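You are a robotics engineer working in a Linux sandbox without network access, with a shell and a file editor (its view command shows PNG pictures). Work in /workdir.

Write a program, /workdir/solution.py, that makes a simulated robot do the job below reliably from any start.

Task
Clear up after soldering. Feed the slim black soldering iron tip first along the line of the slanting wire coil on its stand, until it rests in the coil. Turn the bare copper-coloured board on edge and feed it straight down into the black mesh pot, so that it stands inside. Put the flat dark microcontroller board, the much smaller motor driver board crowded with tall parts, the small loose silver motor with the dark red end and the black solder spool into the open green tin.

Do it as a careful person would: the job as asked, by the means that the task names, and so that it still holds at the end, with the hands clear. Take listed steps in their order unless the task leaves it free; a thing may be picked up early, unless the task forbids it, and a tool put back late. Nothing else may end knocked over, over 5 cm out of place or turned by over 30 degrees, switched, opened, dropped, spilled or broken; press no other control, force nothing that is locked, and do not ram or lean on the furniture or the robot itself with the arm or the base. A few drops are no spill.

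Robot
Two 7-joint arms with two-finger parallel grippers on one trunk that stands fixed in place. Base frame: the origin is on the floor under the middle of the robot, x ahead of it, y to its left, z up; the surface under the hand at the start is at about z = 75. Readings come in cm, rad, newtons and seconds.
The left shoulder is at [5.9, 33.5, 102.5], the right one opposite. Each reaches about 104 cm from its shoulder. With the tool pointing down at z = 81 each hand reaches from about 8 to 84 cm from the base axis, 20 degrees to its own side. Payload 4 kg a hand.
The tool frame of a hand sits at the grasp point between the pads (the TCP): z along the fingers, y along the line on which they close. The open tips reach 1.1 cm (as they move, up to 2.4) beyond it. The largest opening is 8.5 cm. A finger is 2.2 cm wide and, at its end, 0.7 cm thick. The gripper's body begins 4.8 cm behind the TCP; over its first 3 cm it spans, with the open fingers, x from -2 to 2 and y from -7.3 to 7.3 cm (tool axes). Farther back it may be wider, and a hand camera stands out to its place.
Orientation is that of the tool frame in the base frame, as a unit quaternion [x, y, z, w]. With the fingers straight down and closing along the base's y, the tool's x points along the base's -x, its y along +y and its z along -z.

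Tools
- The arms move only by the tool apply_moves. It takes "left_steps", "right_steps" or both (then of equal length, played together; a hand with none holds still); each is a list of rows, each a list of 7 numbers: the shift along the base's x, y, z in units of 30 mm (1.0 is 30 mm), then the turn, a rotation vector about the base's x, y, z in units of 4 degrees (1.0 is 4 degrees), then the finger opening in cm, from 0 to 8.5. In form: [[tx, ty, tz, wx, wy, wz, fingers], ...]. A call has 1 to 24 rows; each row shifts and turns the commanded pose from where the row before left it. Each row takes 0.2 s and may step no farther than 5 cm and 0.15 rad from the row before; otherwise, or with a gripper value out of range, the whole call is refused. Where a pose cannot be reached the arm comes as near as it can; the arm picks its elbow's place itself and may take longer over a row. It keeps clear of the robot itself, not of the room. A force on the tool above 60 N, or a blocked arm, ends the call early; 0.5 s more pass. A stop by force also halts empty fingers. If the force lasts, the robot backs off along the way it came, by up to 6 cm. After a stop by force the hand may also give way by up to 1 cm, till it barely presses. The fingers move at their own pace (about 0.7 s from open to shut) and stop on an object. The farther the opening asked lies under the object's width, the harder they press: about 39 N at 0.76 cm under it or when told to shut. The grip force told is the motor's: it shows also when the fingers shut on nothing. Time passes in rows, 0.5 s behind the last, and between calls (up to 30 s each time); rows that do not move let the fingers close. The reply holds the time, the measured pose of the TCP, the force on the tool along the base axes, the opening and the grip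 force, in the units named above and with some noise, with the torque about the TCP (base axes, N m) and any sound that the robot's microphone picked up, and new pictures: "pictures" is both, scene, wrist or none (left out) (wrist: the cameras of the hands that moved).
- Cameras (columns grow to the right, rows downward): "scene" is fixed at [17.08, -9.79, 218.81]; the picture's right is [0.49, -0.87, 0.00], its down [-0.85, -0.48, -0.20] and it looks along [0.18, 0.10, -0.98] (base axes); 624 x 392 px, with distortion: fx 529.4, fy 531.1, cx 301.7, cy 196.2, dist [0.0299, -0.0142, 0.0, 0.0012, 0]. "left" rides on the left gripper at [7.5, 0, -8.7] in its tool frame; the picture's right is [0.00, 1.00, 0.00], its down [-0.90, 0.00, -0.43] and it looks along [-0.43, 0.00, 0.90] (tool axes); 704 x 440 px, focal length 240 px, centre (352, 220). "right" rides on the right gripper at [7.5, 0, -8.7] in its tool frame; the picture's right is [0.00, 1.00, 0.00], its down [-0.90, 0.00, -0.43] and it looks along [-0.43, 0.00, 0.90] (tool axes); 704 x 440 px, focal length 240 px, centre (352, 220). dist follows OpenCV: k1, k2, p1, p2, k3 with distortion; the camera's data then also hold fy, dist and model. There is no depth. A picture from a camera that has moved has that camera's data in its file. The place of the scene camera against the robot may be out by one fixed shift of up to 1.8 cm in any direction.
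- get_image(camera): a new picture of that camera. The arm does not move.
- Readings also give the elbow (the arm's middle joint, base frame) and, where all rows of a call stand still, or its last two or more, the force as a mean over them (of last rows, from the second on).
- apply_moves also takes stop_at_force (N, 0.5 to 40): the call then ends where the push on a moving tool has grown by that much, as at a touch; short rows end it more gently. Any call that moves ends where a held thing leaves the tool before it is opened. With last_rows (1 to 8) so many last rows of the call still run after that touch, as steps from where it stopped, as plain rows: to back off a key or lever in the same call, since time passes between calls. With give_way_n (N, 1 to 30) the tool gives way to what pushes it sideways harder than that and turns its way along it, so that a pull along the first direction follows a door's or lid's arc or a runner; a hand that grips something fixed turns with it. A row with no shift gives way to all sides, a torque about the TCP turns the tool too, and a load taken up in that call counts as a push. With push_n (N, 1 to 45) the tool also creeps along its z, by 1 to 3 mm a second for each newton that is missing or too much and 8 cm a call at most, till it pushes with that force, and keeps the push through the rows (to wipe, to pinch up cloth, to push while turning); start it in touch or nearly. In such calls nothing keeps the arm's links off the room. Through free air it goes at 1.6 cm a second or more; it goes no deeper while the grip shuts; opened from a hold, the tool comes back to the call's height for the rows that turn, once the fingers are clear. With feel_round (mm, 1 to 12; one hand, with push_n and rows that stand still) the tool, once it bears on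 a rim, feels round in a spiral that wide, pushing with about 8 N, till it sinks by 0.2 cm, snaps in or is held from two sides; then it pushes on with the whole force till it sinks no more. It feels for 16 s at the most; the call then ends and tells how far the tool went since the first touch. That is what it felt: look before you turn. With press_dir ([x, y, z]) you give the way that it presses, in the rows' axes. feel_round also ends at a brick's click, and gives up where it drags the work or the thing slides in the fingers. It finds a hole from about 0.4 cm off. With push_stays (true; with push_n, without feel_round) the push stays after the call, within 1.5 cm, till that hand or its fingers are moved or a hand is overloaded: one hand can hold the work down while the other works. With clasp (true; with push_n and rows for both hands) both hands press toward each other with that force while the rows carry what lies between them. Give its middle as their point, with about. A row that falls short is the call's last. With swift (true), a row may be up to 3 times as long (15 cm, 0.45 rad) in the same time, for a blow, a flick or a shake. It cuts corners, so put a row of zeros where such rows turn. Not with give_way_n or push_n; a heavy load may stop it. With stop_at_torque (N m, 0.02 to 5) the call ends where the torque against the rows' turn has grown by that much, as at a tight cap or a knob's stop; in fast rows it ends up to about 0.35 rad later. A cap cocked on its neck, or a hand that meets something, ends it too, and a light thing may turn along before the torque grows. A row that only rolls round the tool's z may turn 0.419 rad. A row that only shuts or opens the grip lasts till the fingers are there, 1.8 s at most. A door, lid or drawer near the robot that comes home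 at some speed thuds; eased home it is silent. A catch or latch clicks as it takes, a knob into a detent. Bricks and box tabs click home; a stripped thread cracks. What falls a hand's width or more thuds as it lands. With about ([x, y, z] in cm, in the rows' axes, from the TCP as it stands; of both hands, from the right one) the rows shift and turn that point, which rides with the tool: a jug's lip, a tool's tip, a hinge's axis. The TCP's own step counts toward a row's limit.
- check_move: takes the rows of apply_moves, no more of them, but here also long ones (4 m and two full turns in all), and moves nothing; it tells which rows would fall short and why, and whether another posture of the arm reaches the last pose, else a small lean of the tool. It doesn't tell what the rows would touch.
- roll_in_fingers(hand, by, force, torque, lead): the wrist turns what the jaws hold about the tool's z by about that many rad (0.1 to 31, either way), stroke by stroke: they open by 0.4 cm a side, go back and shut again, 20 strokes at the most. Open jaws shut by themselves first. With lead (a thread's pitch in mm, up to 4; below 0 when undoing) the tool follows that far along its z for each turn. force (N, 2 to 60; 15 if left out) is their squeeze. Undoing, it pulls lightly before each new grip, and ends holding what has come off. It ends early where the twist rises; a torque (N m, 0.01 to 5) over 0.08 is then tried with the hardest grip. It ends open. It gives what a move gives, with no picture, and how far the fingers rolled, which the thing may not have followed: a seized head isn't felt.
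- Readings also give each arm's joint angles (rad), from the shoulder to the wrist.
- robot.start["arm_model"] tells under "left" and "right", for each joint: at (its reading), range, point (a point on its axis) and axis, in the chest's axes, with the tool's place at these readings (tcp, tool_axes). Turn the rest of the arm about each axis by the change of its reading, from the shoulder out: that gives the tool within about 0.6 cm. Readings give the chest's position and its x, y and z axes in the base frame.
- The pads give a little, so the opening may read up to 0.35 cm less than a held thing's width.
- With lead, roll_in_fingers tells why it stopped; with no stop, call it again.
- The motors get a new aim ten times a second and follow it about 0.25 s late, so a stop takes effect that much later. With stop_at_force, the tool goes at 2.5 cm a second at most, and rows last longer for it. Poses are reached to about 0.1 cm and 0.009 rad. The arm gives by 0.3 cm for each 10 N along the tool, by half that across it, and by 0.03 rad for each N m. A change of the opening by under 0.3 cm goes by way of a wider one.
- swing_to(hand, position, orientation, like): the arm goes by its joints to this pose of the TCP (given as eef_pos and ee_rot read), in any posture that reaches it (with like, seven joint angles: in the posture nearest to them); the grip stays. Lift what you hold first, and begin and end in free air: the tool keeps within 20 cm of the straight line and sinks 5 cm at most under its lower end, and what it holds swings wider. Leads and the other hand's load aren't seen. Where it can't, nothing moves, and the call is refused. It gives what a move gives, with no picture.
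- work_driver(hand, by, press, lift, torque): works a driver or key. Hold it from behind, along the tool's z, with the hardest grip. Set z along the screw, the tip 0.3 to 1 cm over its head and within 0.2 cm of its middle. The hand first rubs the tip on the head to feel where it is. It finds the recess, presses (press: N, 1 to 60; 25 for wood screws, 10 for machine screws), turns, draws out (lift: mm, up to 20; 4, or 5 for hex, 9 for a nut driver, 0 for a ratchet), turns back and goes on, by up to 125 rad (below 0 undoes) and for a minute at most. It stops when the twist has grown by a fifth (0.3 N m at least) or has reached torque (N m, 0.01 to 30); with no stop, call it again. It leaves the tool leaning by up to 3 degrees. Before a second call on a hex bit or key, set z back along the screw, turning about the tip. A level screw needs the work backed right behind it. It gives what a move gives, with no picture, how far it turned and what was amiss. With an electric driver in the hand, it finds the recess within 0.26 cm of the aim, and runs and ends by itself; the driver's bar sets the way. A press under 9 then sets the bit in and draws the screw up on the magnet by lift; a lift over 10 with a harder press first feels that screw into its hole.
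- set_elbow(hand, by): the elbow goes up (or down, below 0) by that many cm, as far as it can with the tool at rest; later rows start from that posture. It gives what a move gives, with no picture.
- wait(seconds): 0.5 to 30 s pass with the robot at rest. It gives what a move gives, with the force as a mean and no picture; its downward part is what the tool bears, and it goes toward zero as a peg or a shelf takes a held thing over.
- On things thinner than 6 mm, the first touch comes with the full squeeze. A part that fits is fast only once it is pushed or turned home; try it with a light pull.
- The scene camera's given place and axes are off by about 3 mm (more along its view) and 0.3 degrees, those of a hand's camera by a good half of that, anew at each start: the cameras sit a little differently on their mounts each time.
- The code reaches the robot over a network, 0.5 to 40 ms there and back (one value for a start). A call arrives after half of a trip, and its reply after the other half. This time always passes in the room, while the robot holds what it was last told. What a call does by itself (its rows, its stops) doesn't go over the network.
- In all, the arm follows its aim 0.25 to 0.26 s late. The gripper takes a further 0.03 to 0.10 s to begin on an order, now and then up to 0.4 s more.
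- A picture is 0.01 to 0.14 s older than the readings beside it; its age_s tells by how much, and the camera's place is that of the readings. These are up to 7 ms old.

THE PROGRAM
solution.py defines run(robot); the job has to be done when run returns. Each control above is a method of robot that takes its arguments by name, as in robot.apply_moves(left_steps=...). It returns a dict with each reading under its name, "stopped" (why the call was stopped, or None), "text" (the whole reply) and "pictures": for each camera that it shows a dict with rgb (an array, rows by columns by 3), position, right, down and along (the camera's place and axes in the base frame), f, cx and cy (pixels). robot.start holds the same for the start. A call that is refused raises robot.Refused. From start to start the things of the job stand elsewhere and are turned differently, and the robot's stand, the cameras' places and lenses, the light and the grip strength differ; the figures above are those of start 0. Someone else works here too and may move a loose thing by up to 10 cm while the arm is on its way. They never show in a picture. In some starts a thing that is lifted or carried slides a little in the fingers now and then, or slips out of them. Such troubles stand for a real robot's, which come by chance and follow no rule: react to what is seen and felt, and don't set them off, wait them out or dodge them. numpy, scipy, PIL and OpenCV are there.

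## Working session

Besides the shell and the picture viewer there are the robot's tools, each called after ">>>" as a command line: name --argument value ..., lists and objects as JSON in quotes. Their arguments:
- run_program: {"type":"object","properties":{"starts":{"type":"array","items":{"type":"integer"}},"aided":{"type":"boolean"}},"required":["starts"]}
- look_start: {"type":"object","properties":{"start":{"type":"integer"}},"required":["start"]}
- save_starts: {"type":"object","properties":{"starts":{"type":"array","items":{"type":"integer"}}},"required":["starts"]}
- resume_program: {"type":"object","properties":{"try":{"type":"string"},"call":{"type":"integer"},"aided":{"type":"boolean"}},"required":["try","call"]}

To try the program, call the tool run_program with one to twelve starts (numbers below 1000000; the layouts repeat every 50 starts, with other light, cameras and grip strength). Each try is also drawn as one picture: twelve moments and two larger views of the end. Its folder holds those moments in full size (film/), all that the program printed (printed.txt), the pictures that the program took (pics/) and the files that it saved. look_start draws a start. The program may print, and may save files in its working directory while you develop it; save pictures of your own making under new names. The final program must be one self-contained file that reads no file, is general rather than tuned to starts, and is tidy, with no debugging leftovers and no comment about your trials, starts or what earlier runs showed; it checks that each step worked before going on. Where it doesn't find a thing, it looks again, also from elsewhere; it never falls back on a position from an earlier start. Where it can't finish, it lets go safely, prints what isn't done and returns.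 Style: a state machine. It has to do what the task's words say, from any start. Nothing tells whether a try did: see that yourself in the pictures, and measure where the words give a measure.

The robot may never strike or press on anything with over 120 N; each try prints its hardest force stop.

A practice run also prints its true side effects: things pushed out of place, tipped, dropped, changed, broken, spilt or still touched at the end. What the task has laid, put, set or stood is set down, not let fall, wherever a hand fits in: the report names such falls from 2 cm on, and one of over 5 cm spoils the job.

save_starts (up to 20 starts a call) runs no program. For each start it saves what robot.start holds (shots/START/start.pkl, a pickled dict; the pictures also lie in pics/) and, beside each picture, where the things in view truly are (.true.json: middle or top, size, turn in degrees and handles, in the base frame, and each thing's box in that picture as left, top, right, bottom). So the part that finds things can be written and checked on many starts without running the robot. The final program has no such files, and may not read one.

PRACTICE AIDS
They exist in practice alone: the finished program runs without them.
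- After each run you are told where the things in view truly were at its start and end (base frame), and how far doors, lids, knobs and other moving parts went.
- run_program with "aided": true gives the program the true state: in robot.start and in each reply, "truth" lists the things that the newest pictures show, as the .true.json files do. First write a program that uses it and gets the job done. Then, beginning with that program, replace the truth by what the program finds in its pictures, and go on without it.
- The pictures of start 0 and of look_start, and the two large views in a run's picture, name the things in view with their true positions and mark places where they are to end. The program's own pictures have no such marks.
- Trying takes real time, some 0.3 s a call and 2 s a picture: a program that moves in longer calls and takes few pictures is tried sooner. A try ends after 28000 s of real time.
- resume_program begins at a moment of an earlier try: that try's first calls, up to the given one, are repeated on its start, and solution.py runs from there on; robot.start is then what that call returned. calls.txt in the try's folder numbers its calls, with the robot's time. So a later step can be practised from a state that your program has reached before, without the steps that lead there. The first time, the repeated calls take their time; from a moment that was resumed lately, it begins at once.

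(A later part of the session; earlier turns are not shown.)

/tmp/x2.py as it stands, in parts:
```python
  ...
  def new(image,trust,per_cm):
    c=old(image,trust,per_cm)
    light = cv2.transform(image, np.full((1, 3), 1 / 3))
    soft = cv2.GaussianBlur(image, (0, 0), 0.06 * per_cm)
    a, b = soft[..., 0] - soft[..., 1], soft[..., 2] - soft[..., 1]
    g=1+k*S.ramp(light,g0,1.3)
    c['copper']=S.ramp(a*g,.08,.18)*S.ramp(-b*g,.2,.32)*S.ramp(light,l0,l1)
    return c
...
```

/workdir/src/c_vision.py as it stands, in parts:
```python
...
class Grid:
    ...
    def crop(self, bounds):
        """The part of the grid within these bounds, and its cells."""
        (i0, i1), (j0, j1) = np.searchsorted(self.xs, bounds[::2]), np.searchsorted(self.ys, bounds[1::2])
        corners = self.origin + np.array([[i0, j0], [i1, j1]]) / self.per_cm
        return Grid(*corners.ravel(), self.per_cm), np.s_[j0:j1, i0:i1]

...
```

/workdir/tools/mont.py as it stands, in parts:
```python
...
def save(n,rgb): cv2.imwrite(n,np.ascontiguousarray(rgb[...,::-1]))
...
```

View /workdir/runs/057_start45/film.png

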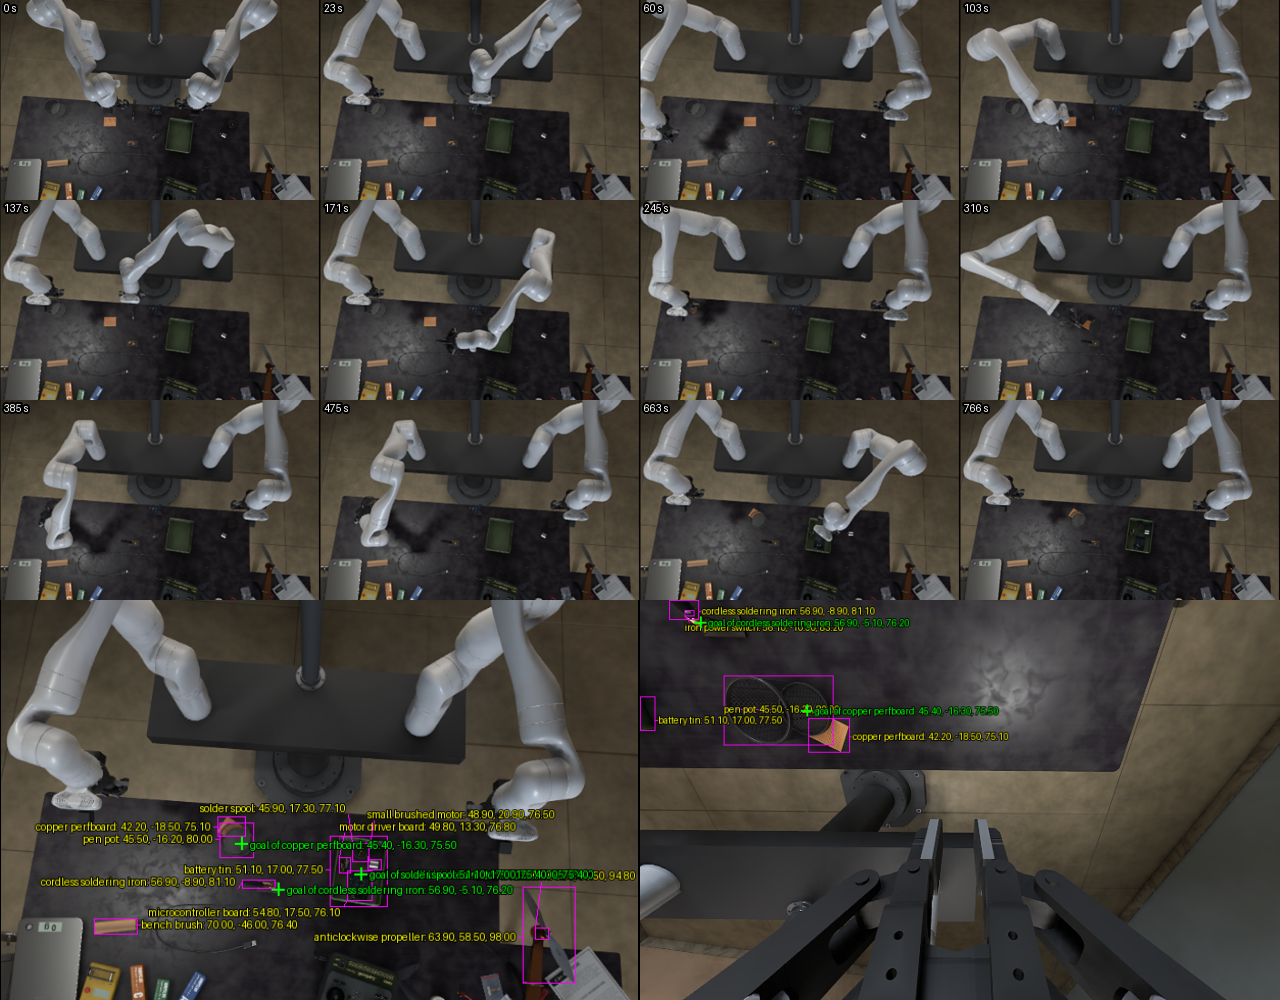

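View /workdir/runs/057_start43/film.png

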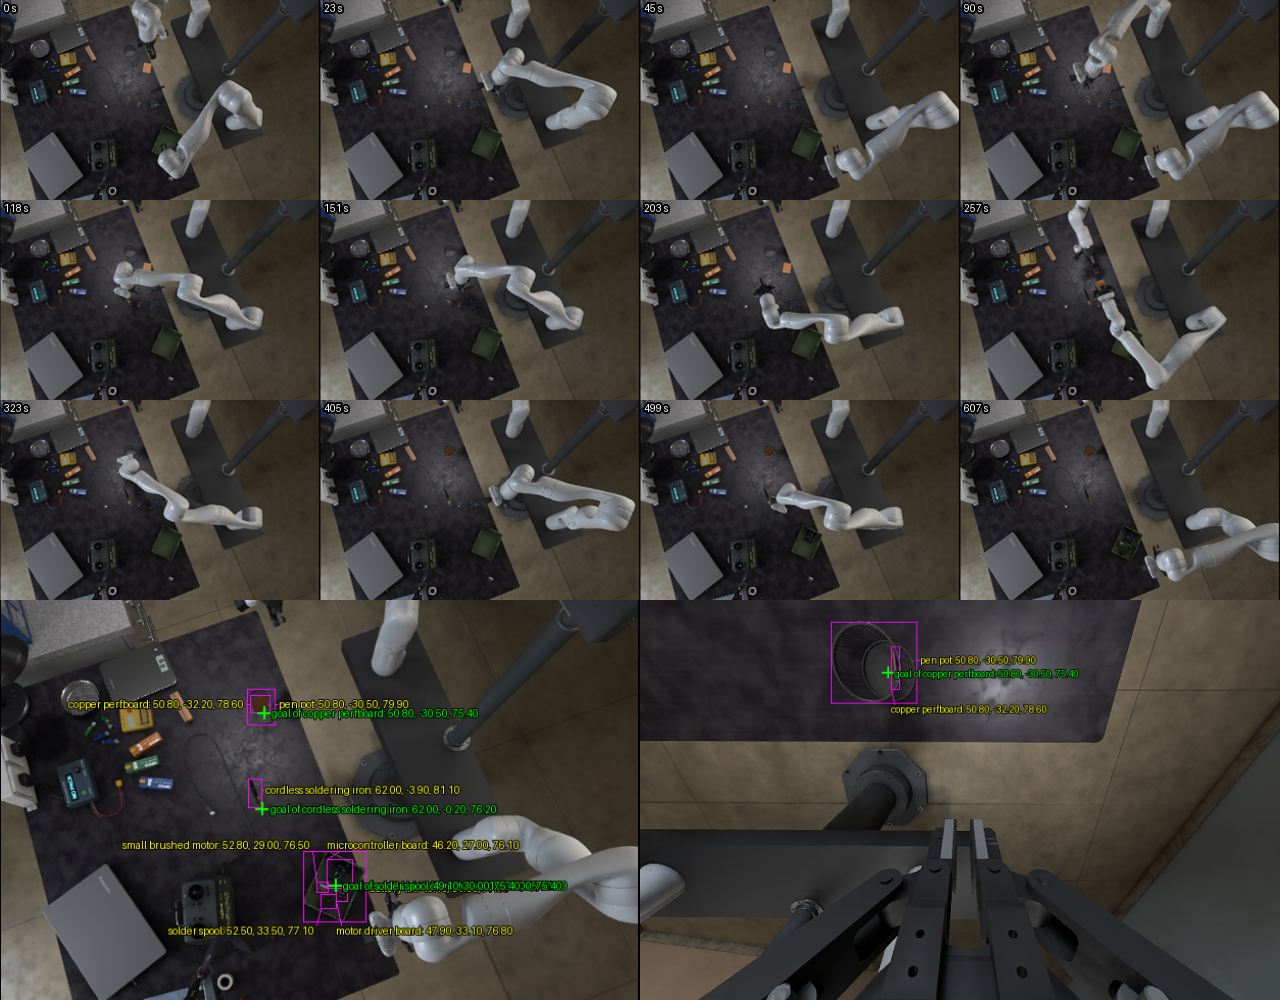

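```bash
cd /workdir; ls runs/057_start45 | head; ls runs/057_start45/pics | wc -l; grep -n "def \(take_pot\|tip_pot\|return_pot\|recover\|feed_board\|check_board\|board_in_pot\|lower_and_leave\|hand_over\|take_board\|travel\|go\)" src/*.py; sed -n '/def take_board/,/def take_part/p' src/f_job.py
```

```text
calls.txt
film
film.png
pics
printed.txt
solution.py
238
src/e_world.py:423:def hand_over_poses(centre, swing, load, overlap):
src/f_job.py:60:    def travel(self, hand, goal):
src/f_job.py:239:    def board_in_pot(self):
src/f_job.py:365:    def go_above(self, hand, places):
src/f_job.py:370:    def lower_and_leave(self, hand):
src/f_job.py:565:        def go(*keys, side=0.0, step=0.3, guard=4.0):
src/f_job.py:606:    def take_board(self):
src/f_job.py:610:    def hand_over(self):
src/f_job.py:634:    def feed_board(self):
src/f_job.py:659:    def check_board(self):
src/f_job.py:667:    def take_pot(self):
src/f_job.py:672:    def tip_pot(self):
src/f_job.py:679:    def return_pot(self):
src/f_job.py:707:    def recover(self):
    def take_board(self):
        self.take(self.left, 'board')
        return self.hand_over

    def hand_over(self):
        """Passes the board to the right hand, which takes it by its faces and so can stand it on edge."""
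        left, right, model = self.left, self.right, self.left.load.model
        right.aim = 2.0
        self.first_reached(left, self.world.meetings(left, right, OVERLAP))
        board = left.pose @ left.load.pose
        taker = taking_pose(board, np.sign(board.R[2, 1]), OVERLAP)
        self.world.failed.append((right, taker))
        self.travel(right, taker.back(7))
        right.move(taker.back(3))
        right.settle(taker.back(3))
        if right.creep(taker, step=0.5, guard=3.0):
            raise Trouble('the right hand met the board')
        right.settle(taker)
        right.fingers(0)
        if right.width < SHUT:
            right.fingers(2.0)
            raise Trouble('the right hand missed the board')
        self.world.failed.pop()
        right.load = Load(model, right.pose.inverse() @ board, right.width)
        left.let_go(1.5)
        left.glide(left.pose.back(6), step=1.5)
        return self.feed_board

    def feed_board(self):
        """Feeds the board down into the pot, and leaves it close to the wall, where it stands too steeply to slide."""
        hand = self.right
        self.begin(hand)
        for _ in range(4):
            way = self.first_reached(hand, self.world.pot_ways(hand),
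                                     lambda w: pot_poses(self.world.things['pot'].pose, hand.load, *w)[0])
            if self.stays(hand, 'pot'):
                break
        else:
            raise Trouble('the pot does not stay put')
        over, inside, footed, tipped = pot_poses(self.world.things['pot'].pose, hand.load, *way)
        hand.settle(over.back(-0.5))
        if not hand.creep(inside, step=0.5, guard=2.0):
            hand.settle(inside)
            hand.creep(footed, footed.shifted(-2.0 * UP), step=0.15, guard=2.0)
        if hand.pose.p[2] > footed.p[2] + 0.6:
            hand.glide(Pose(over.p, hand.pose.R), step=0.8)
            raise Trouble('the board met something on its way into the pot')
        hand.let_go(0.64)
        hand.glide(tipped, step=0.25)
        hand.glide(tipped.back(1.2), step=0.3)
        hand.glide(tipped.back(2.5), tipped.back(2.5).shifted(5 * UP))
        return self.check_board

    def check_board(self):
        if not self.board_in_pot():
            raise Dropped(Match(model_of('board'), self.world.things['pot'].pose, 0.0))
        if self.board_slid:
            raise Trouble('the board has slid down in the pot')
        self.done.add('board')
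        return self.choose

    def take_pot(self):
        """The fingers can't reach a board that has slid down, so it is tipped out and fed in anew."""
        self.pot_place = self.take(self.right, 'pot')
        return self.tip_pot

    def tip_pot(self):
        _, tipped, *away = self.first_reached(self.right, self.world.pourings(self.right, self.pot_place), lambda poses: poses[0])
        self.lost = Match(model_of('board'), tipped, 0.0)
        self.right.glide(tipped)
        self.right.glide(*away)
        return self.return_pot

    def return_pot(self):
        self.go_above(self.right, [self.pot_place])
        if not self.set_down(self.right, self.pot_place):
            raise Trouble('the pot met something on its way down')
        return self.find_lost if self.lost else self.choose

    def take_part(self):
```

```bash
cd /workdir; sed -n '150,420p' runs/057_start45/calls.txt | cut -c1-70 | awk '{printf "%s | ", $0} NR%3==0{print ""}' | head -100; ls runs/057_start45/pics | tr '\n' ' ' | cut -c1-4000
```

```text
150 199.8 s apply_moves | 151 200.8 s apply_moves | 152 201.7 s apply_moves | 
153 204.3 s apply_moves | 154 205.1 s apply_moves | 155 206.4 s apply_moves | 
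156 208.2 s apply_moves | 157 208.6 s check_move | 158 211.3 s apply_moves | 
159 211.4 s check_move | 160 213.9 s apply_moves | 161 214.9 s apply_moves | 
162 215.8 s apply_moves | 163 216.7 s apply_moves | 164 218.7 s apply_moves | 
165 219.6 s apply_moves | 166 220.6 s apply_moves | 167 221.9 s apply_moves | 
168 223.2 s apply_moves | 169 225.2 s apply_moves | 170 225.2 s check_move | 
171 230.6 s apply_moves | 172 232.1 s apply_moves | 173 232.6 s check_move | 
174 238.0 s apply_moves | 175 238.7 s apply_moves | 176 238.8 s get_image | 
177 239.8 s apply_moves | 178 240.7 s apply_moves | 179 244.7 s apply_moves | 
180 245.7 s apply_moves | 181 250.2 s apply_moves | 182 251.3 s apply_moves | 
183 253.5 s apply_moves | 184 255.2 s apply_moves | 185 257.6 s apply_moves | 
186 257.6 s check_move | 187 260.6 s apply_moves | 188 260.6 s get_image | 
189 260.7 s check_move | 190 263.6 s apply_moves | 191 263.6 s get_image | 
192 263.7 s check_move | 193 266.3 s apply_moves | 194 266.3 s get_image | 
195 268.5 s apply_moves | 196 268.6 s check_move | 197 271.3 s apply_moves | 
198 271.4 s get_image | 199 272.8 s apply_moves | 200 272.9 s check_move | 
201 277.0 s apply_moves | 202 277.0 s get_image | 203 277.1 s check_move | 
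204 280.1 s apply_moves | 205 280.1 s get_image | 206 280.2 s check_move | 
207 283.0 s apply_moves | 208 283.0 s get_image | 209 283.2 s check_move | 
210 284.9 s apply_moves | 211 284.9 s get_image | 212 286.7 s apply_moves | 
213 287.7 s apply_moves | 214 288.6 s apply_moves | 215 290.9 s apply_moves | 
216 291.9 s apply_moves | 217 292.8 s apply_moves | 218 295.0 s apply_moves | 
219 296.3 s apply_moves | 220 298.0 s apply_moves | 221 299.3 s check_move | 
222 304.7 s apply_moves | 223 306.0 s apply_moves | 224 309.8 s apply_moves | 
225 314.7 s apply_moves | 226 315.8 s check_move | 227 321.3 s apply_moves | 
228 324.8 s apply_moves | 229 325.8 s apply_moves | 230 326.7 s apply_moves | 
231 327.6 s apply_moves | 232 329.6 s apply_moves | 233 331.5 s apply_moves | 
234 332.9 s apply_moves | 235 335.4 s apply_moves | 236 335.5 s check_move | 
237 340.8 s apply_moves | 238 342.0 s apply_moves | 239 342.0 s get_image | 
240 342.1 s check_move | 241 345.0 s apply_moves | 242 345.1 s get_image | 
243 345.1 s check_move | 244 347.7 s apply_moves | 245 347.7 s get_image | 
246 348.2 s check_move | 247 352.9 s apply_moves | 248 353.0 s get_image | 
249 353.1 s check_move | 250 356.0 s apply_moves | 251 356.0 s get_image | 
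252 356.1 s check_move | 253 358.7 s apply_moves | 254 358.7 s get_image | 
255 361.1 s apply_moves | 256 361.2 s check_move | 257 363.9 s apply_moves | 
258 364.0 s get_image | 259 365.5 s apply_moves | 260 365.5 s check_move | 
261 369.7 s apply_moves | 262 369.7 s get_image | 263 369.8 s check_move | 
264 372.7 s apply_moves | 265 372.8 s get_image | 266 372.9 s check_move | 
267 375.6 s apply_moves | 268 375.6 s get_image | 269 375.8 s check_move | 
270 376.7 s apply_moves | 271 376.8 s get_image | 272 377.8 s apply_moves | 
273 378.8 s apply_moves | 274 379.7 s apply_moves | 275 382.1 s apply_moves | 
276 383.0 s apply_moves | 277 385.3 s apply_moves | 278 386.7 s apply_moves | 
279 388.4 s apply_moves | 280 389.8 s check_move | 281 395.2 s apply_moves | 
282 396.7 s apply_moves | 283 400.5 s apply_moves | 284 405.4 s apply_moves | 
285 406.4 s check_move | 286 411.7 s apply_moves | 287 414.4 s apply_moves | 
288 415.4 s apply_moves | 289 417.5 s apply_moves | 290 418.7 s apply_moves | 
291 419.8 s apply_moves | 292 422.4 s apply_moves | 293 422.4 s check_move | 
294 427.8 s apply_moves | 295 428.9 s apply_moves | 296 428.9 s get_image | 
297 429.0 s check_move | 298 431.9 s apply_moves | 299 432.0 s get_image | 
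300 432.1 s check_move | 301 434.6 s apply_moves | 302 434.6 s get_image | 
303 435.1 s check_move | 304 439.8 s apply_moves | 305 439.9 s get_image | 
306 439.9 s check_move | 307 442.9 s apply_moves | 308 442.9 s get_image | 
309 443.0 s check_move | 310 445.5 s apply_moves | 311 445.6 s get_image | 
312 447.7 s apply_moves | 313 447.8 s check_move | 314 450.5 s apply_moves | 
315 450.6 s get_image | 316 452.1 s apply_moves | 317 452.1 s check_move | 
318 456.2 s apply_moves | 319 456.3 s get_image | 320 456.4 s check_move | 
321 459.3 s apply_moves | 322 459.4 s get_image | 323 459.5 s check_move | 
324 462.2 s apply_moves | 325 462.3 s get_image | 326 462.4 s check_move | 
327 463.4 s apply_moves | 328 463.4 s get_image | 329 464.5 s apply_moves | 
330 465.4 s apply_moves | 331 467.7 s apply_moves | 332 468.7 s apply_moves | 
333 471.0 s apply_moves | 334 472.4 s apply_moves | 335 474.1 s apply_moves | 
336 475.3 s check_move | 337 480.6 s apply_moves | 338 483.2 s apply_moves | 
339 487.1 s apply_moves | 340 491.9 s apply_moves | 341 492.9 s check_move | 
342 493.0 s check_move | 343 493.0 s check_move | 344 493.1 s check_move | 
345 493.1 s check_move | 346 493.2 s check_move | 347 493.2 s check_move | 
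348 493.3 s check_move | 349 495.0 s apply_moves | 350 495.1 s check_move | 
351 495.2 s check_move | 352 495.2 s check_move | 353 495.3 s check_move | 
354 495.3 s check_move | 355 495.4 s check_move | 356 495.4 s check_move | 
357 495.5 s check_move | 358 495.6 s check_move | 359 500.3 s apply_moves | 
360 500.4 s check_move | 361 500.4 s check_move | 362 500.5 s check_move | 
363 500.6 s check_move | 364 500.6 s check_move | 365 500.7 s check_move | 
366 500.7 s check_move | 367 500.8 s check_move | 368 500.8 s check_move | 
369 501.6 s apply_moves | 370 501.7 s check_move | 371 501.7 s check_move | 
372 501.8 s check_move | 373 501.8 s check_move | 374 501.9 s check_move | 
375 501.9 s check_move | 376 502.0 s check_move | 377 502.0 s check_move | 
378 502.1 s check_move | 379 502.8 s apply_moves | 380 502.9 s check_move | 
381 503.0 s check_move | 382 503.1 s check_move | 383 503.1 s check_move | 
384 503.2 s check_move | 385 503.2 s check_move | 386 503.3 s check_move | 
387 503.3 s check_move | 388 503.4 s check_move | 389 504.1 s apply_moves | 
390 504.2 s check_move | 391 504.3 s check_move | 392 504.4 s check_move | 
393 504.4 s check_move | 394 504.4 s check_move | 395 504.5 s check_move | 
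396 504.6 s check_move | 397 504.6 s check_move | 398 504.7 s check_move | 
399 505.4 s apply_moves | 400 505.5 s check_move | 401 510.9 s apply_moves | 
402 511.8 s apply_moves | 403 515.2 s apply_moves | 404 516.6 s apply_moves | 
405 519.1 s apply_moves | 406 519.2 s check_move | 407 524.3 s apply_moves | 
408 536.2 s swing_to | 409 536.3 s check_move | 410 537.6 s apply_moves | 
411 537.7 s get_image | 412 539.6 s apply_moves | 413 539.6 s get_image | 
414 541.0 s apply_moves | 415 541.0 s get_image | 416 541.5 s check_move | 
417 544.3 s apply_moves | 418 544.3 s get_image | 419 544.4 s check_move | 
420 547.7 s apply_moves | 000_left.json 000_left.png 000_right.json 000_right.png 000_scene.json 000_scene.png 012_left.json 012_left.png 014_left.json 014_left.png 016_left.json 016_left.png 018_left.json 018_left.png 021_left.json 021_left.png 023_left.json 023_left.png 025_left.json 025_left.png 027_left.json 027_left.png 030_left.json 030_left.png 032_left.json 032_left.png 034_left.json 034_left.png 036_left.json 036_left.png 039_left.json 039_left.png 041_left.json 041_left.png 043_left.json 043_left.png 045_left.json 045_left.png 051_right.json 051_right.png 053_right.json 053_right.png 055_right.json 055_right.png 058_right.json 058_right.png 060_right.json 060_right.png 062_right.json 062_right.png 064_right.json 064_right.png 067_right.json 067_right.png 069_right.json 069_right.png 071_right.json 071_right.png 073_right.json 073_right.png 076_right.json 076_right.png 078_right.json 078_right.png 080_right.json 080_right.png 082_right.json 082_right.png 085_right.json 085_right.png 089_right.json 089_right.png 093_right.json 093_right.png 096_right.json 096_right.png 100_right.json 100_right.png 106_left.json 106_left.png 109_left.json 109_left.png 112_left.json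 112_left.png 116_left.json 116_left.png 120_left.json 120_left.png 123_left.json 123_left.png 126_left.json 126_left.png 130_left.json 130_left.png 133_left.json 133_left.png 150_left.json 150_left.png 162_left.json 162_left.png 166_left.json 166_left.png 169_left.json 169_left.png 203_right.json 203_right.png 217_right.json 217_right.png 220_right.json 220_right.png 223_right.json 223_right.png 227_right.json 227_right.png 232_right.json 232_right.png 235_right.json 235_right.png 238_right.json 238_right.png 241_right.json 241_right.png 272_right.json 272_right.png 276_right.json 276_right.png 279_right.json 279_right.png 282_right.json 282_right.png 285_right.json 285_right.png 288_right.json 288_right.png 293_right.json 293_right.png 297_right.json 297_right.png 300_right.json 300_right.png 303_right.json 303_right.png 306_right.json 306_right.png 334_right.json 334_right.png 337_right.json 337_right.png 340_right.json 340_right.png 343_right.json 343_right.png 346_right.json 346_right.png 349_right.json 349_right.png 354_right.json 354_right.png 358_right.json 358_right.png 361_right.json 361_right.png 364_right.json 364_right.png 367_right.json 367_right.png 458_right.json 458_right.png 460_right.json 460_right.png 462_right.json 462_right.png 465_right.json 465_right.png 468_right.json 468_right.png 473_left.json 473_left.png 476_left.json 476_left.png 491_left.json 491_left.png 494_left.json 494_left.png 497_left.json 497_left.png 500_left.json 500_left.png 503_left.json 503_left.png 506_left.json 506_left.png 510_left.json 510_left.png 520_left.json 520_left.png 530_left.json 530_left.png 534_left.json 534_left.png 537_left.json 537_left.png 551_left.json 551_left.png 555_left.json 555_left.png 558_left.json 558_left.png 561_left.json 561_left.png 563_left.json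 563_left.png 565_left.json 565_left.png 568_left.json 568_left.png 571_left.json 571_left.png 574_left.json 574_left.png 577_left.json 577_left.png 589_left.json 589_left.png 597_left.json 597_left.png 600_left.json 600_left.png 603_left.json 603_left.png 615_left.json 615_left.png 622_left.json 622_left.png 625_left.json 625_left.png 628_left.json 628_left.png 
```

```bash
cd /workdir; sed -n '46,135p;236,275p;283,400p' src/f_job.py
```

```text
        self.finish()

    # ------------------------------------------------------------ moving and looking

    def other(self, hand):
        return self.right if hand is self.left else self.left

    def reach(self, hand, goal):
        """Goes to a goal if there is a clear way to it; tells whether there was."""
        route = self.world.route(hand, goal, self.other(hand))
        if route:
            hand.move(*route)
        return bool(route)

    def travel(self, hand, goal):
        self.first_reached(hand, [goal])

    def first_reached(self, hand, options, goal_of=lambda option: option):
        """Goes to the goal of the first option to which there is a clear way, and returns that option."""
        if hand.winding > (1.35 if hand.load else 1):
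            self.unwind(hand)
        barred = []
        for option in options:
            goal = goal_of(option)
            if not any(goal.resembles(other, 4.5) for other in barred):
                if self.reach(hand, goal):
                    return option
                barred.append(goal)
                if len(barred) == 6:
                    break
        if hand.winding > 1:
            self.unwind(hand)
        raise NoWay(f'no clear way for the {hand.side} hand')

    def unwind(self, hand):
        """Brings the arm back into its usual posture, high above everything."""
        here = hand.pose
        high = perch(here.p[1])
        goals = high, Pose(high.p, pointing_down(hand.azimuth(here))), here.shifted((high.p[2] - here.p[2]) * UP)
        if any(self.reach(hand, goal) for goal in goals):
            hand.swing(high)

    def park(self, hand):
        if hand.pose.gap(hand.home)[0] > 2:
            self.travel(hand, hand.home)

    def begin(self, hand):
        """Gives the bench to one hand."""
        self.park(self.other(hand))
        self.hand = hand

    def nearer_hand(self, point):
        return self.left if point[1] > -12 else self.right

    def look_at(self, hand, point, distance, azimuth, slant=0):
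        self.first_reached(hand, self.world.look_poses(hand, point, distance, azimuth, slant))
        return hand.look()

    def inspect(self, hand, match, azimuths=(), slant=0):
        """Close pictures of the place where a thing should be."""
        rise, distance = {'tin': (2, 25), 'pot': (9.8, 18), 'iron': (0, 22)}.get(match.model.name, (1, 20))
        point = np.array([*match.pose.p[:2], BENCH + rise])
        return [self.look_at(hand, point, distance, azimuth, slant) for azimuth in [*azimuths] or [hand.azimuth(hand.pose)]]

    def scan(self, hand, stops):
        """Pictures from high above, where nothing is in the way."""
        views = []
        for x, y, z, pitch in stops:
            R = pointing_down(0, pitch)
            pose = Pose(np.array([x, y, z], float) - R @ CAMERA.p, R)
            if views:
                hand.move(pose)
            else:
                self.travel(hand, pose)
            views.append(hand.look())
        return views

    def scan_bench(self):
        views = {}
        for hand in self.hands:
            self.begin(hand)
            views[hand] = self.scan(hand, [(x, y * hand.sign, z, pitch) for x, z, pitch, ys in SURVEY_ROWS for y in ys])
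        return views

    def verify(self, name, candidates, hand=None):
        """Looks closely at the likely places of a thing until it is found; in doubt also at a slant, past any glare."""
        for slant in (0, 30):
            doubtful = []
            for candidate in candidates:
                looker = hand or self.nearer_hand(candidate.pose.p)
                return True
        return False

    def board_in_pot(self):
        """Looks whether the board is in the pot, and notes whether it has slid down there."""
        self.begin(self.right)
        views = self.inspect(self.right, self.world.things['pot'], (-50, 10, 60))
        self.follow(self.right, 'pot', views)
        pot = self.world.things['pot'].pose
        sights = [Sight(view, pot.p + 4 * UP) for view in views]

        def score(v):
            return np.mean([sight.score(SHADED_BOARD_MARKS, leaning_board(pot, 20 * v[0], v[1])) for sight in sights])

        best, top = climb(score, np.array(max(itertools.product(np.arange(0, 18, 0.75), np.arange(-2.7, 2.7, 0.6)),
                                              key=score)), 0.2)
        lean = np.degrees(np.arccos(leaning_board(pot, 20 * best[0], best[1]).R[2, 1]))
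        beside = self.world.spot('board', views, pot.p, 10)                 # from there it would show through the mesh
        inside = top > 0.12 and not (beside and beside.sure)
        self.board_slid = inside and top > 0.4 and lean > 35
        return inside

    def lie_in_tin(self, hand, names):
        """Looks into the tin; tells which of these things show in it."""
        self.begin(hand)
        views = self.inspect(hand, self.world.things['tin'])
        before = self.world.things['tin'].pose
        if self.follow(hand, 'tin', views) > 1.5:
            moved = self.world.things['tin'].pose @ before.inverse()
            self.world.things |= {name: replace(self.world.things[name], pose=moved @ self.world.things[name].pose) for name in names}
            views = self.inspect(hand, self.world.things['tin'])
        shown = set()
        for name in names:
            place = self.world.things[name].pose.p
            match = self.world.spot(name, views, place, 3.5)
            if match and match.sure and self.world.in_tin(match.pose.p):
                self.world.update(match)
                shown.add(name)
            elif self.world.in_tin(place) and self.world.covered(place, views):
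                shown.add(name)
        return bool(match) and match.odds > 0.8 and self.verify(name, [match])

    # ------------------------------------------------------------ picking up and setting down

    def approach(self, hand, name, options):
        """Brings the hand just before a thing, for the best of the grasps that `options` yields; returns that grasp."""
        def hover(grasp):
            hand.aim = grasp.opening
            return (self.world.things[name].pose @ grasp.tool).back(HOVER)

        self.begin(hand)
        for _ in range(5):
            grasp = self.first_reached(hand, options(), hover)
            if not self.stays(hand, name):
                continue
            tool = self.world.things[name].pose @ grasp.tool
            if not hand.can_follow([tool]):
                self.world.failed += [(hand, tool)] * 4
                continue
            hand.move(tool.back(4.5))
            if self.stays(hand, name):
                return grasp
        raise Trouble(f'the {name} does not stay put')

    def pick(self, hand, name, options):
        """Takes a thing and lifts it; returns the pose from which it was taken."""
        grasp = self.approach(hand, name, options)
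        match = self.world.things[name]
        tool = match.pose @ grasp.tool
        self.world.failed.append((hand, tool))
        hand.settle(tool.back(4.5))
        blocked = hand.creep(tool.back(0.7), step=0.5, guard=3.0)
        if not blocked:
            hand.settle(tool.back(0.7))
            hand.creep(tool.back(-2 * grasp.press), step=0.1, guard=2.0)
        if blocked or hand.pose.p[2] > tool.p[2] + 0.45:
            raise Trouble(f'the fingers met something beside the {name}')
        if grasp.press:
            hand.glide(hand.pose.shifted(-grasp.press * UP))
        hand.fingers(grasp.width - grasp.slack - 0.8)
        if abs(hand.width - grasp.width + 0.05) > grasp.slack:
            hand.fingers(grasp.opening)
            raise Trouble(f'the fingers missed the {name}')
        self.world.failed.pop()
        tool = hand.pose
        held = tool @ grasp.tool.inverse()
        offset = match.pose.p - held.p
        held = standing(*(held.p + offset - tool.R[:, 1] * (offset @ tool.R[:, 1]))[:2], held.yaw, match.pose.p[2])
        hand.load, hand.aim = Load(match.model, tool.inverse() @ held, hand.width), 0.0
        del self.world.things[name]
        height = (HIGH if self.world.in_tin(match.pose.p) else LOW) - BENCH
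        hand.glide(self.world.lift(self.world.obstacles(), tool, hand.load, height), step=1.0)
        return held

    def set_down(self, hand, place):
        """Lowers the load onto a place from above it, lets go and draws back; tells whether the way down was free."""
        load = hand.load
        tool = place @ load.pose.inverse()
        above = tool.shifted((hand.pose.p[2] - tool.p[2]) * UP)
        hand.settle(above)
        if not hand.creep(tool.shifted(1.0 * UP), step=0.5, guard=2.5):
            hand.creep(tool.shifted((BENCH - 0.6 - place.p[2]) * UP), step=0.15, guard=2.0)
        if hand.pose.p[2] > tool.p[2] + 1.5:
            hand.glide(above)
            return False
        hand.let_go(RELEASE)
        self.world.things[load.model.name] = Match(load.model, place, 1.0)
        self.withdraw(hand, HOVER)
        return True

    def withdraw(self, hand, distance):
        """Takes the hand out from among the things, along the fingers or straight up."""
        obstacles, tool = self.world.obstacles(), hand.pose
        ways = [-tool.R[:, 2], UP]
        rooms = [sum(min(obstacles.room(tool.shifted(way * d), hand.width, hand.load), 1) for d in np.linspace(0.5, distance, 10))
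                 - 5 * np.isinf(hand.strain(tool.shifted(way * distance))) for way in ways]
        hand.glide(tool.shifted(ways[int(rooms[1] > rooms[0] + 0.3)] * distance), step=1.5)

    @staticmethod
    def above(hand, place, height):
        return (place @ hand.load.pose.inverse()).shifted((height - place.p[2]) * UP)

    def go_above(self, hand, places):
        """Brings the load over the first of these places on the bench that can be reached, and returns that place."""
        self.begin(hand)
        return self.first_reached(hand, places, lambda place: self.above(hand, place, LOW))

    def lower_and_leave(self, hand):
        """Lowers the load just as it is held until it bears on something, and lets go of it."""
        hand.creep(hand.pose.shifted((BENCH - 0.5 - lowest_point(hand.pose, hand.width, hand.load)) * UP), step=0.3, guard=2.0)
        self.lost = Match(hand.load.model, hand.pose @ hand.load.pose, 0.0)
        hand.let_go(1.2)
        self.withdraw(hand, HOVER)

    # ------------------------------------------------------------ ways to do each step

    def ways(self, name, hands):
        """The ways to take a thing on to its goal, as (cost, (hand, grasp)), the best first."""
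        world, match, judged = self.world, self.world.things[name], {}

        def onward(way):
            hand, grasp = way
            load = load_of(match, grasp)
            if name == 'iron':
                return min(world.feed_cost(hand, load, roll) for roll in (0, 15, -15))
            if name not in PARTS:
                return 0.0
            kind = hand.side, round(grasp.width, 1), *np.round(grasp.tool.R[2], 2)
            if kind not in judged:
                judged[kind] = next(world.tin_places(hand, load), None)
            return max(judged[kind][0] - 2.0, 0.0) if judged[kind] else np.inf

        hands = [hand for hand in hands if hand is self.left or name not in ('iron', 'board')]
        return cheapest_first(itertools.islice(world.picks(hands, match, world.surroundings(match)), 60), onward)

    def take(self, hand, name):
        return self.pick(hand, name, lambda: (grasp for _, (_, grasp) in self.ways(name, [hand])))
```

```bash
cd /workdir; sed -n '/def choose/,/def take_iron/p;/def recover/,/def review/p' src/f_job.py; sed -n '/def pourings/,/^def /p' src/e_world.py
```

```text
    def choose(self):
        """Takes up the first step that is still open, or what has to be moved for it."""
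        things, self.blind_spots = self.world.things, []
        waiting = [s for s in STEPS if s not in self.done and self.setbacks[s] < TRIES]
        if not waiting:
            return self.review
        self.step = self.subject = waiting[0]
        if GOALS[self.step] not in things:
            self.seek_everywhere(GOALS[self.step])
        if self.step == 'board' and self.board_slid:
            return self.take_pot
        if self.step not in things:
            self.seek_everywhere(self.step)
        if self.step == 'iron':
            self.subject = self.shut_in_by_iron()
            if self.subject:
                return self.move_aside
        match = things[self.step]
        way = next(self.ways(self.step, self.hands), None)
        there = self.step in PARTS and self.world.in_tin(match.pose.p)
        if way and (way[0] < 6 + self.setbacks[self.step] or there or self.step in self.set_aside or self.handy(match)):
            self.subject, self.hand = self.step, way[1][0]
            return {'iron': self.take_iron, 'board': self.take_board}.get(self.step, self.take_part)
        if there:
            print(f'The {self.step} fell into the tin, and stays as it lies.')
            self.done.add(self.step)
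            return self.choose
        for name in (self.step, *self.in_the_way(match)):
            if name not in self.set_aside and any(self.aside_ways(name, self.hands)):
                self.subject = name
                return self.move_aside
        self.set_aside.clear()
        self.world.failed.clear()
        self.begin(self.nearer_hand(match.pose.p))
        self.locate(self.hand, self.step, (-50, 10, 70))
        raise Trouble('no grasp has room')

    def move_aside(self):
        """Puts a thing on a bare place of the bench, to clear the way or to pass it across."""
        name = self.subject
        self.set_aside.add(name)
        hand = next(self.aside_ways(name, self.hands), (None,))[0]
        if hand:
            self.pick(hand, name, lambda: (grasp for _, grasp in self.aside_ways(name, [hand])))
            place = self.go_above(hand, self.handy_places(hand, hand.load, (hand.pose @ hand.load.pose).p))
            if not self.set_down(hand, place):
                self.world.free_spots = self.world.free_spots[np.hypot(*(self.world.free_spots - place.p[:2]).T) > 4]
                raise Trouble(f'the {name} met something on its way down')
            self.locate(hand, name)
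        return self.choose

    def take_iron(self):
    def recover(self):
        """Draws the hands back and puts down what they hold, so that a step can begin anew."""
        for hand in sorted(self.hands, key=lambda hand: bool(hand.load)):
            if lowest_point(hand.pose, hand.width, hand.load) < LOW - 0.5 or not hand.load and hand.pose.p[2] < BENCH + 20:
                self.withdraw(hand, 6)
        if self.right.load and self.right.load.model.name == 'board' and self.right.load.width < 0.3:
            return self.feed_board
        if self.right.load and self.right.load.model.name == 'pot' and self.setbacks['board'] < TRIES:
            return self.return_pot
        for hand in self.hands:
            if hand.load:
                with contextlib.suppress(NoWay):
                    self.go_above(hand, self.world.bench_places(hand, hand.load, hand.pose.p))
                self.lower_and_leave(hand)
        return self.find_lost if self.lost else self.survey if self.step == 'survey' else self.choose

    def find_lost(self):
        """Looks for what has left the fingers, first in its goal if it may have fallen into that."""
        name, place = self.lost.model.name, self.lost.pose.p
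        goal = self.world.things.get(GOALS.get(name))
        near = goal and np.linalg.norm((goal.pose.p - place)[:2]) < (20 if name in PARTS else 8)
        self.lost = None
        self.set_aside.discard(name)
        self.world.fallen.add(name)
        if near and name == 'iron' and self.iron_rests():
            self.done.add(name)
        elif name == 'board' and (near or self.board_slid) and self.board_in_pot():
            return self.check_board
        elif not (near and name in PARTS and self.fell_into_tin(name)):
            self.seek(name, place, self.hand)
        return self.choose

    def review(self):
    def pourings(self, hand, place):
        """The ways to tip the board out of the held pot, low over the bench and away from the pot's place; the best first."""
        obstacles, afterwards, options = self.obstacles(), self.obstacles(extra=[Match(hand.load.model, place, 1.0)]), []
        spots = self.bare_spots(afterwards, model_of('board'), np.array([self.front + 16, -15]))[:60]
        for (rank, spot), azimuth, height in itertools.product(enumerate(spots), range(-120, 121, 20), (5.5, 7, 9)):
            poses = pouring_poses(hand.load, spot, azimuth, height)
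            swing = abs(azimuth - hand.azimuth(hand.pose))
            options.append((rank / 20 + height / 2 + swing / 30 + sum(map(hand.strain, poses)) / 2, poses))
        return (poses for _, poses in by_cost(options) if min(obstacles.room(pose, 1.0, hand.load) for pose in poses) > 2.0)


def hand_over_poses(centre, swing, load, overlap):
```

```bash
cd /workdir; python3 - <<'EOF'
from PIL import Image, ImageDraw
ids=['203','217','220','223','227','232','235','238','272','276','279','282','285','288','343','346']
W,H=352,300
im=Image.new('RGB',(W*4,H*4))
import numpy as np
for i,k in enumerate(ids):
    p=Image.open(f'runs/057_start45/pics/{k}_right.png').convert('RGB')
    a=(255*(np.asarray(p)/255.)**0.6).astype('uint8')
    p=Image.fromarray(a).crop((352-130,220-110,352+130,220+112)).resize((W,H))
    ImageDraw.Draw(p).text((4,4),k,fill='yellow')
    im.paste(p,(W*(i%4),H*(i//4)))
im.save('/tmp/s45.png')
EOF
sed -n '/^def pouring_poses/,/^def /p;/^def pot_poses/,/^def /p' src/e_world.py; sed -n '/def route/,/^    def [a-z_]*(.*\(picks\|look\)/p' src/e_world.py | head -90; sed -n '/def pot_ways/,/^    def pour/p' src/e_world.py
```

```text
def pot_poses(pot, load, azimuth, side):
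    """The hand's way with the board: over the pot, down in it, the foot set off the middle, and the top tipped to the wall."""
    upright = pointing_down(azimuth)
    toward = side * upright[:, 1]
    foot = np.array([np.clip(load.pose.p[0], -0.4, 0.4), 0, load.pose.apply(corners(bounds(load.model)))[:, 2].max()])

    def hand(point, offset, z, lean):
        R = turn(np.cross(toward, UP), lean) @ upright
        return Pose(np.array([*pot.p[:2], z]) + offset * toward - R @ point, R)

    return (hand(foot, 0.2, POT_RIM + 1.5, 0), hand(foot, 0.2, POT_FLOOR + 2.5, 0), hand(foot, 1.0, POT_FLOOR + 0.8, 4.5),
            hand([0, 0, tip_reach(0.8)], 1.75, POT_FLOOR + 6.15, 13.5))


def pouring_poses(load, spot, azimuth, height):
def pouring_poses(load, spot, azimuth, height):
    """The hand's way with the pot: nearly level, tipped over with its mouth this high by a spot, drawn away, and raised."""
    def hand(tilt, away, rise):
        R = pointing_down(azimuth, RIM_PITCH + tilt)
        mouth = np.array([*spot, BENCH + height + rise]) + away * heading(azimuth)
        return Pose(mouth - R @ load.pose.apply((POT_RIM - BENCH) * UP), R)

    return hand(80, 3, 4.5), hand(122, 3, 0), hand(122, 7, 0), hand(80, 7, 4.5)


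def way_stations(hand, start, goal):
    def route(self, hand, goal, other_hand):
        """Waypoints that bring the hand to the goal clear of everything, or None; a best-first search."""
        start, obstacles = hand.pose, Obstacles(self.things.values(), self.clutter, other_hand.body())
        opening = hand.load.width if hand.load else max(hand.width, hand.aim)
        ends = [(pose, obstacles.room(pose, opening, hand.load) - 0.1) for pose in (start, goal)]
        floor = min(LOW, *(lowest_point(pose, opening, hand.load) for pose in (start, goal))) - 0.4

        def toll(poses):
            """What it costs on top to go through these poses; next to the ends, their own room has to do."""
            worst = 0.0
            for pose in poses:
                room = obstacles.room(pose, opening, hand.load)
                if room < 2.0 and room < min(had + 0.2 * (pose.gap(end) @ np.array([1, 0.15])) for end, had in ends):
                    worst = 80.0 if room > 0.9 else np.inf
                if np.isinf(worst) or lowest_point(pose, opening, hand.load) < floor:
                    return np.inf
            return worst

        nodes = [start, goal, *(pose for pose in way_stations(hand, start, goal) if np.isfinite(hand.strain(pose)))]
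        places, axes = np.array([pose.p for pose in nodes]), np.array([pose.R.ravel() for pose in nodes])
        hazards = np.array([self.hazard(pose, hand.load) for pose in nodes])
        efforts = (np.hypot(cdist(places, places), 10 * cdist(axes, axes)) + 3) * (hazards + hazards[:, None]) / 2
        rest = 1.3 * efforts[1] * (np.arange(len(nodes)) != 1)
        queue, settled, refusals = [(0.0, 0.0, [0], True)], set(), 0
        while queue and refusals < 8:
            _, cost, way, judged = heapq.heappop(queue)
            last = way[-1]
            if last in settled:
                continue
            if not judged:
                if np.isinf(toll([nodes[last]])):
                    settled.add(last)
                elif np.isfinite(extra := toll(hand.between(nodes[way[-2]], nodes[last], 1.2, 5))):
                    heapq.heappush(queue, (cost + extra + rest[last], cost + extra, way, True))
            elif last != 1:
                settled.add(last)
                for k, effort in enumerate(cost + efforts[last]):
                    heapq.heappush(queue, (effort + rest[k], effort, [*way, k], False))
            elif hand.can_follow([nodes[k] for k in way[1:]]):
                return [nodes[k] for k in way[1:]]
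            else:
                refusals += 1
        return None

    def look_poses(self, hand, point, distance, azimuth, slant):
        """Poses that put a point in the clear part of the picture, those nearest to this azimuth and pitch first."""
        obstacles, options = self.obstacles(), []
        asides = (0.45, -0.45) if hand.load else (0,)
        for offset, pitch, extra, aside in itertools.product((0, 25, -25, 50, -50, 90, -90), (0, 15, -15, 30, 45),
                                                             (0, 5, 12), asides):
            R = pointing_down(azimuth + offset, pitch)
            pose = Pose(point - R @ (CAMERA.p + (distance + extra) * unit([-0.16, aside, 1])), R)
            options.append((abs(offset) / 50 + abs(pitch - slant) / 25 + extra / 6 + hand.strain(pose), pose))
        return (pose for _, pose in by_cost(options)
                if obstacles.room(pose, 8.5, hand.load) > 2.0 and lowest_point(pose, 0.0, hand.load) > HIGH - 0.1)

    @staticmethod
    def lift(obstacles, tool, load, height):
        """The roomier way to raise a thing by this much: straight up or along the fingers."""
        ways = [UP, tool.R[:, 2] / tool.R[2, 2]]
        rooms = [min(obstacles.room(tool.shifted(way * h), load.width, load) for h in np.linspace(1, height, 4)) for way in ways]
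        return tool.shifted(ways[int(rooms[1] > rooms[0] + 0.2)] * height)

    def picks(self, hands, match, obstacles, makeshift=False):
        """The ways in which these hands can take a thing, as (cost, (hand, grasp)), the best first."""
        def strain(way):
            hand, grasp = way
            tool = match.pose @ grasp.tool
            return (hand.strain(tool) + hand.strain(tool.back(HOVER)) + (0.5 if hand.side == 'right' else 0)
                    + self.failures(hand, tool, 4))

        def tightness(way):
            tool, opening = match.pose @ way[1].tool, way[1].opening
            cost = crowding(obstacles.room(tool.back(HOVER), opening) - 0.7)
            return cost + crowding(min(obstacles.room(tool, way[1].width),
                                       *(obstacles.room(tool.back(d), opening) for d in (0, 1.5, 3, 6))))

        ways = by_cost((grasp.cost, (hand, grasp)) for hand in hands
                       for grasp in grasps_of(match.model) if makeshift or not grasp.makeshift)
        return cheapest_first(cheapest_first(ways, strain), tightness)

    @staticmethod
    def place_cost(hand, load, place, obstacles):
        """What it takes to lower a load straight down to this place and open the fingers."""
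        tool = place @ load.pose.inverse()
        cost = hand.strain(tool) + hand.strain(tool.back(HOVER))
        if np.isinf(cost):
            return cost
        rooms = [obstacles.room(tool.shifted(h * UP), min(load.width + RELEASE, 8.5), load) for h in (0, 2, 4, 6)]
        return cost + 0.1 * crowding(min(rooms))
    def pot_ways(self, hand):
        """The ways to stand the board in the pot, as (azimuth, side), the best first."""
        obstacles, options = self.obstacles(without=['pot']), []
        for way in itertools.product(range(-120, 151, 15), (1, -1)):
            poses = pot_poses(self.things['pot'].pose, hand.load, *way)
            room = min(obstacles.room(pose, 0.8) for pose in poses)
            options.append((abs(way[0]) / 90 + sum(map(hand.strain, poses)) / 2 + float(crowding(room - 0.5)), way))
        return (way for _, way in by_cost(options))

    def pourings(self, hand, place):
```

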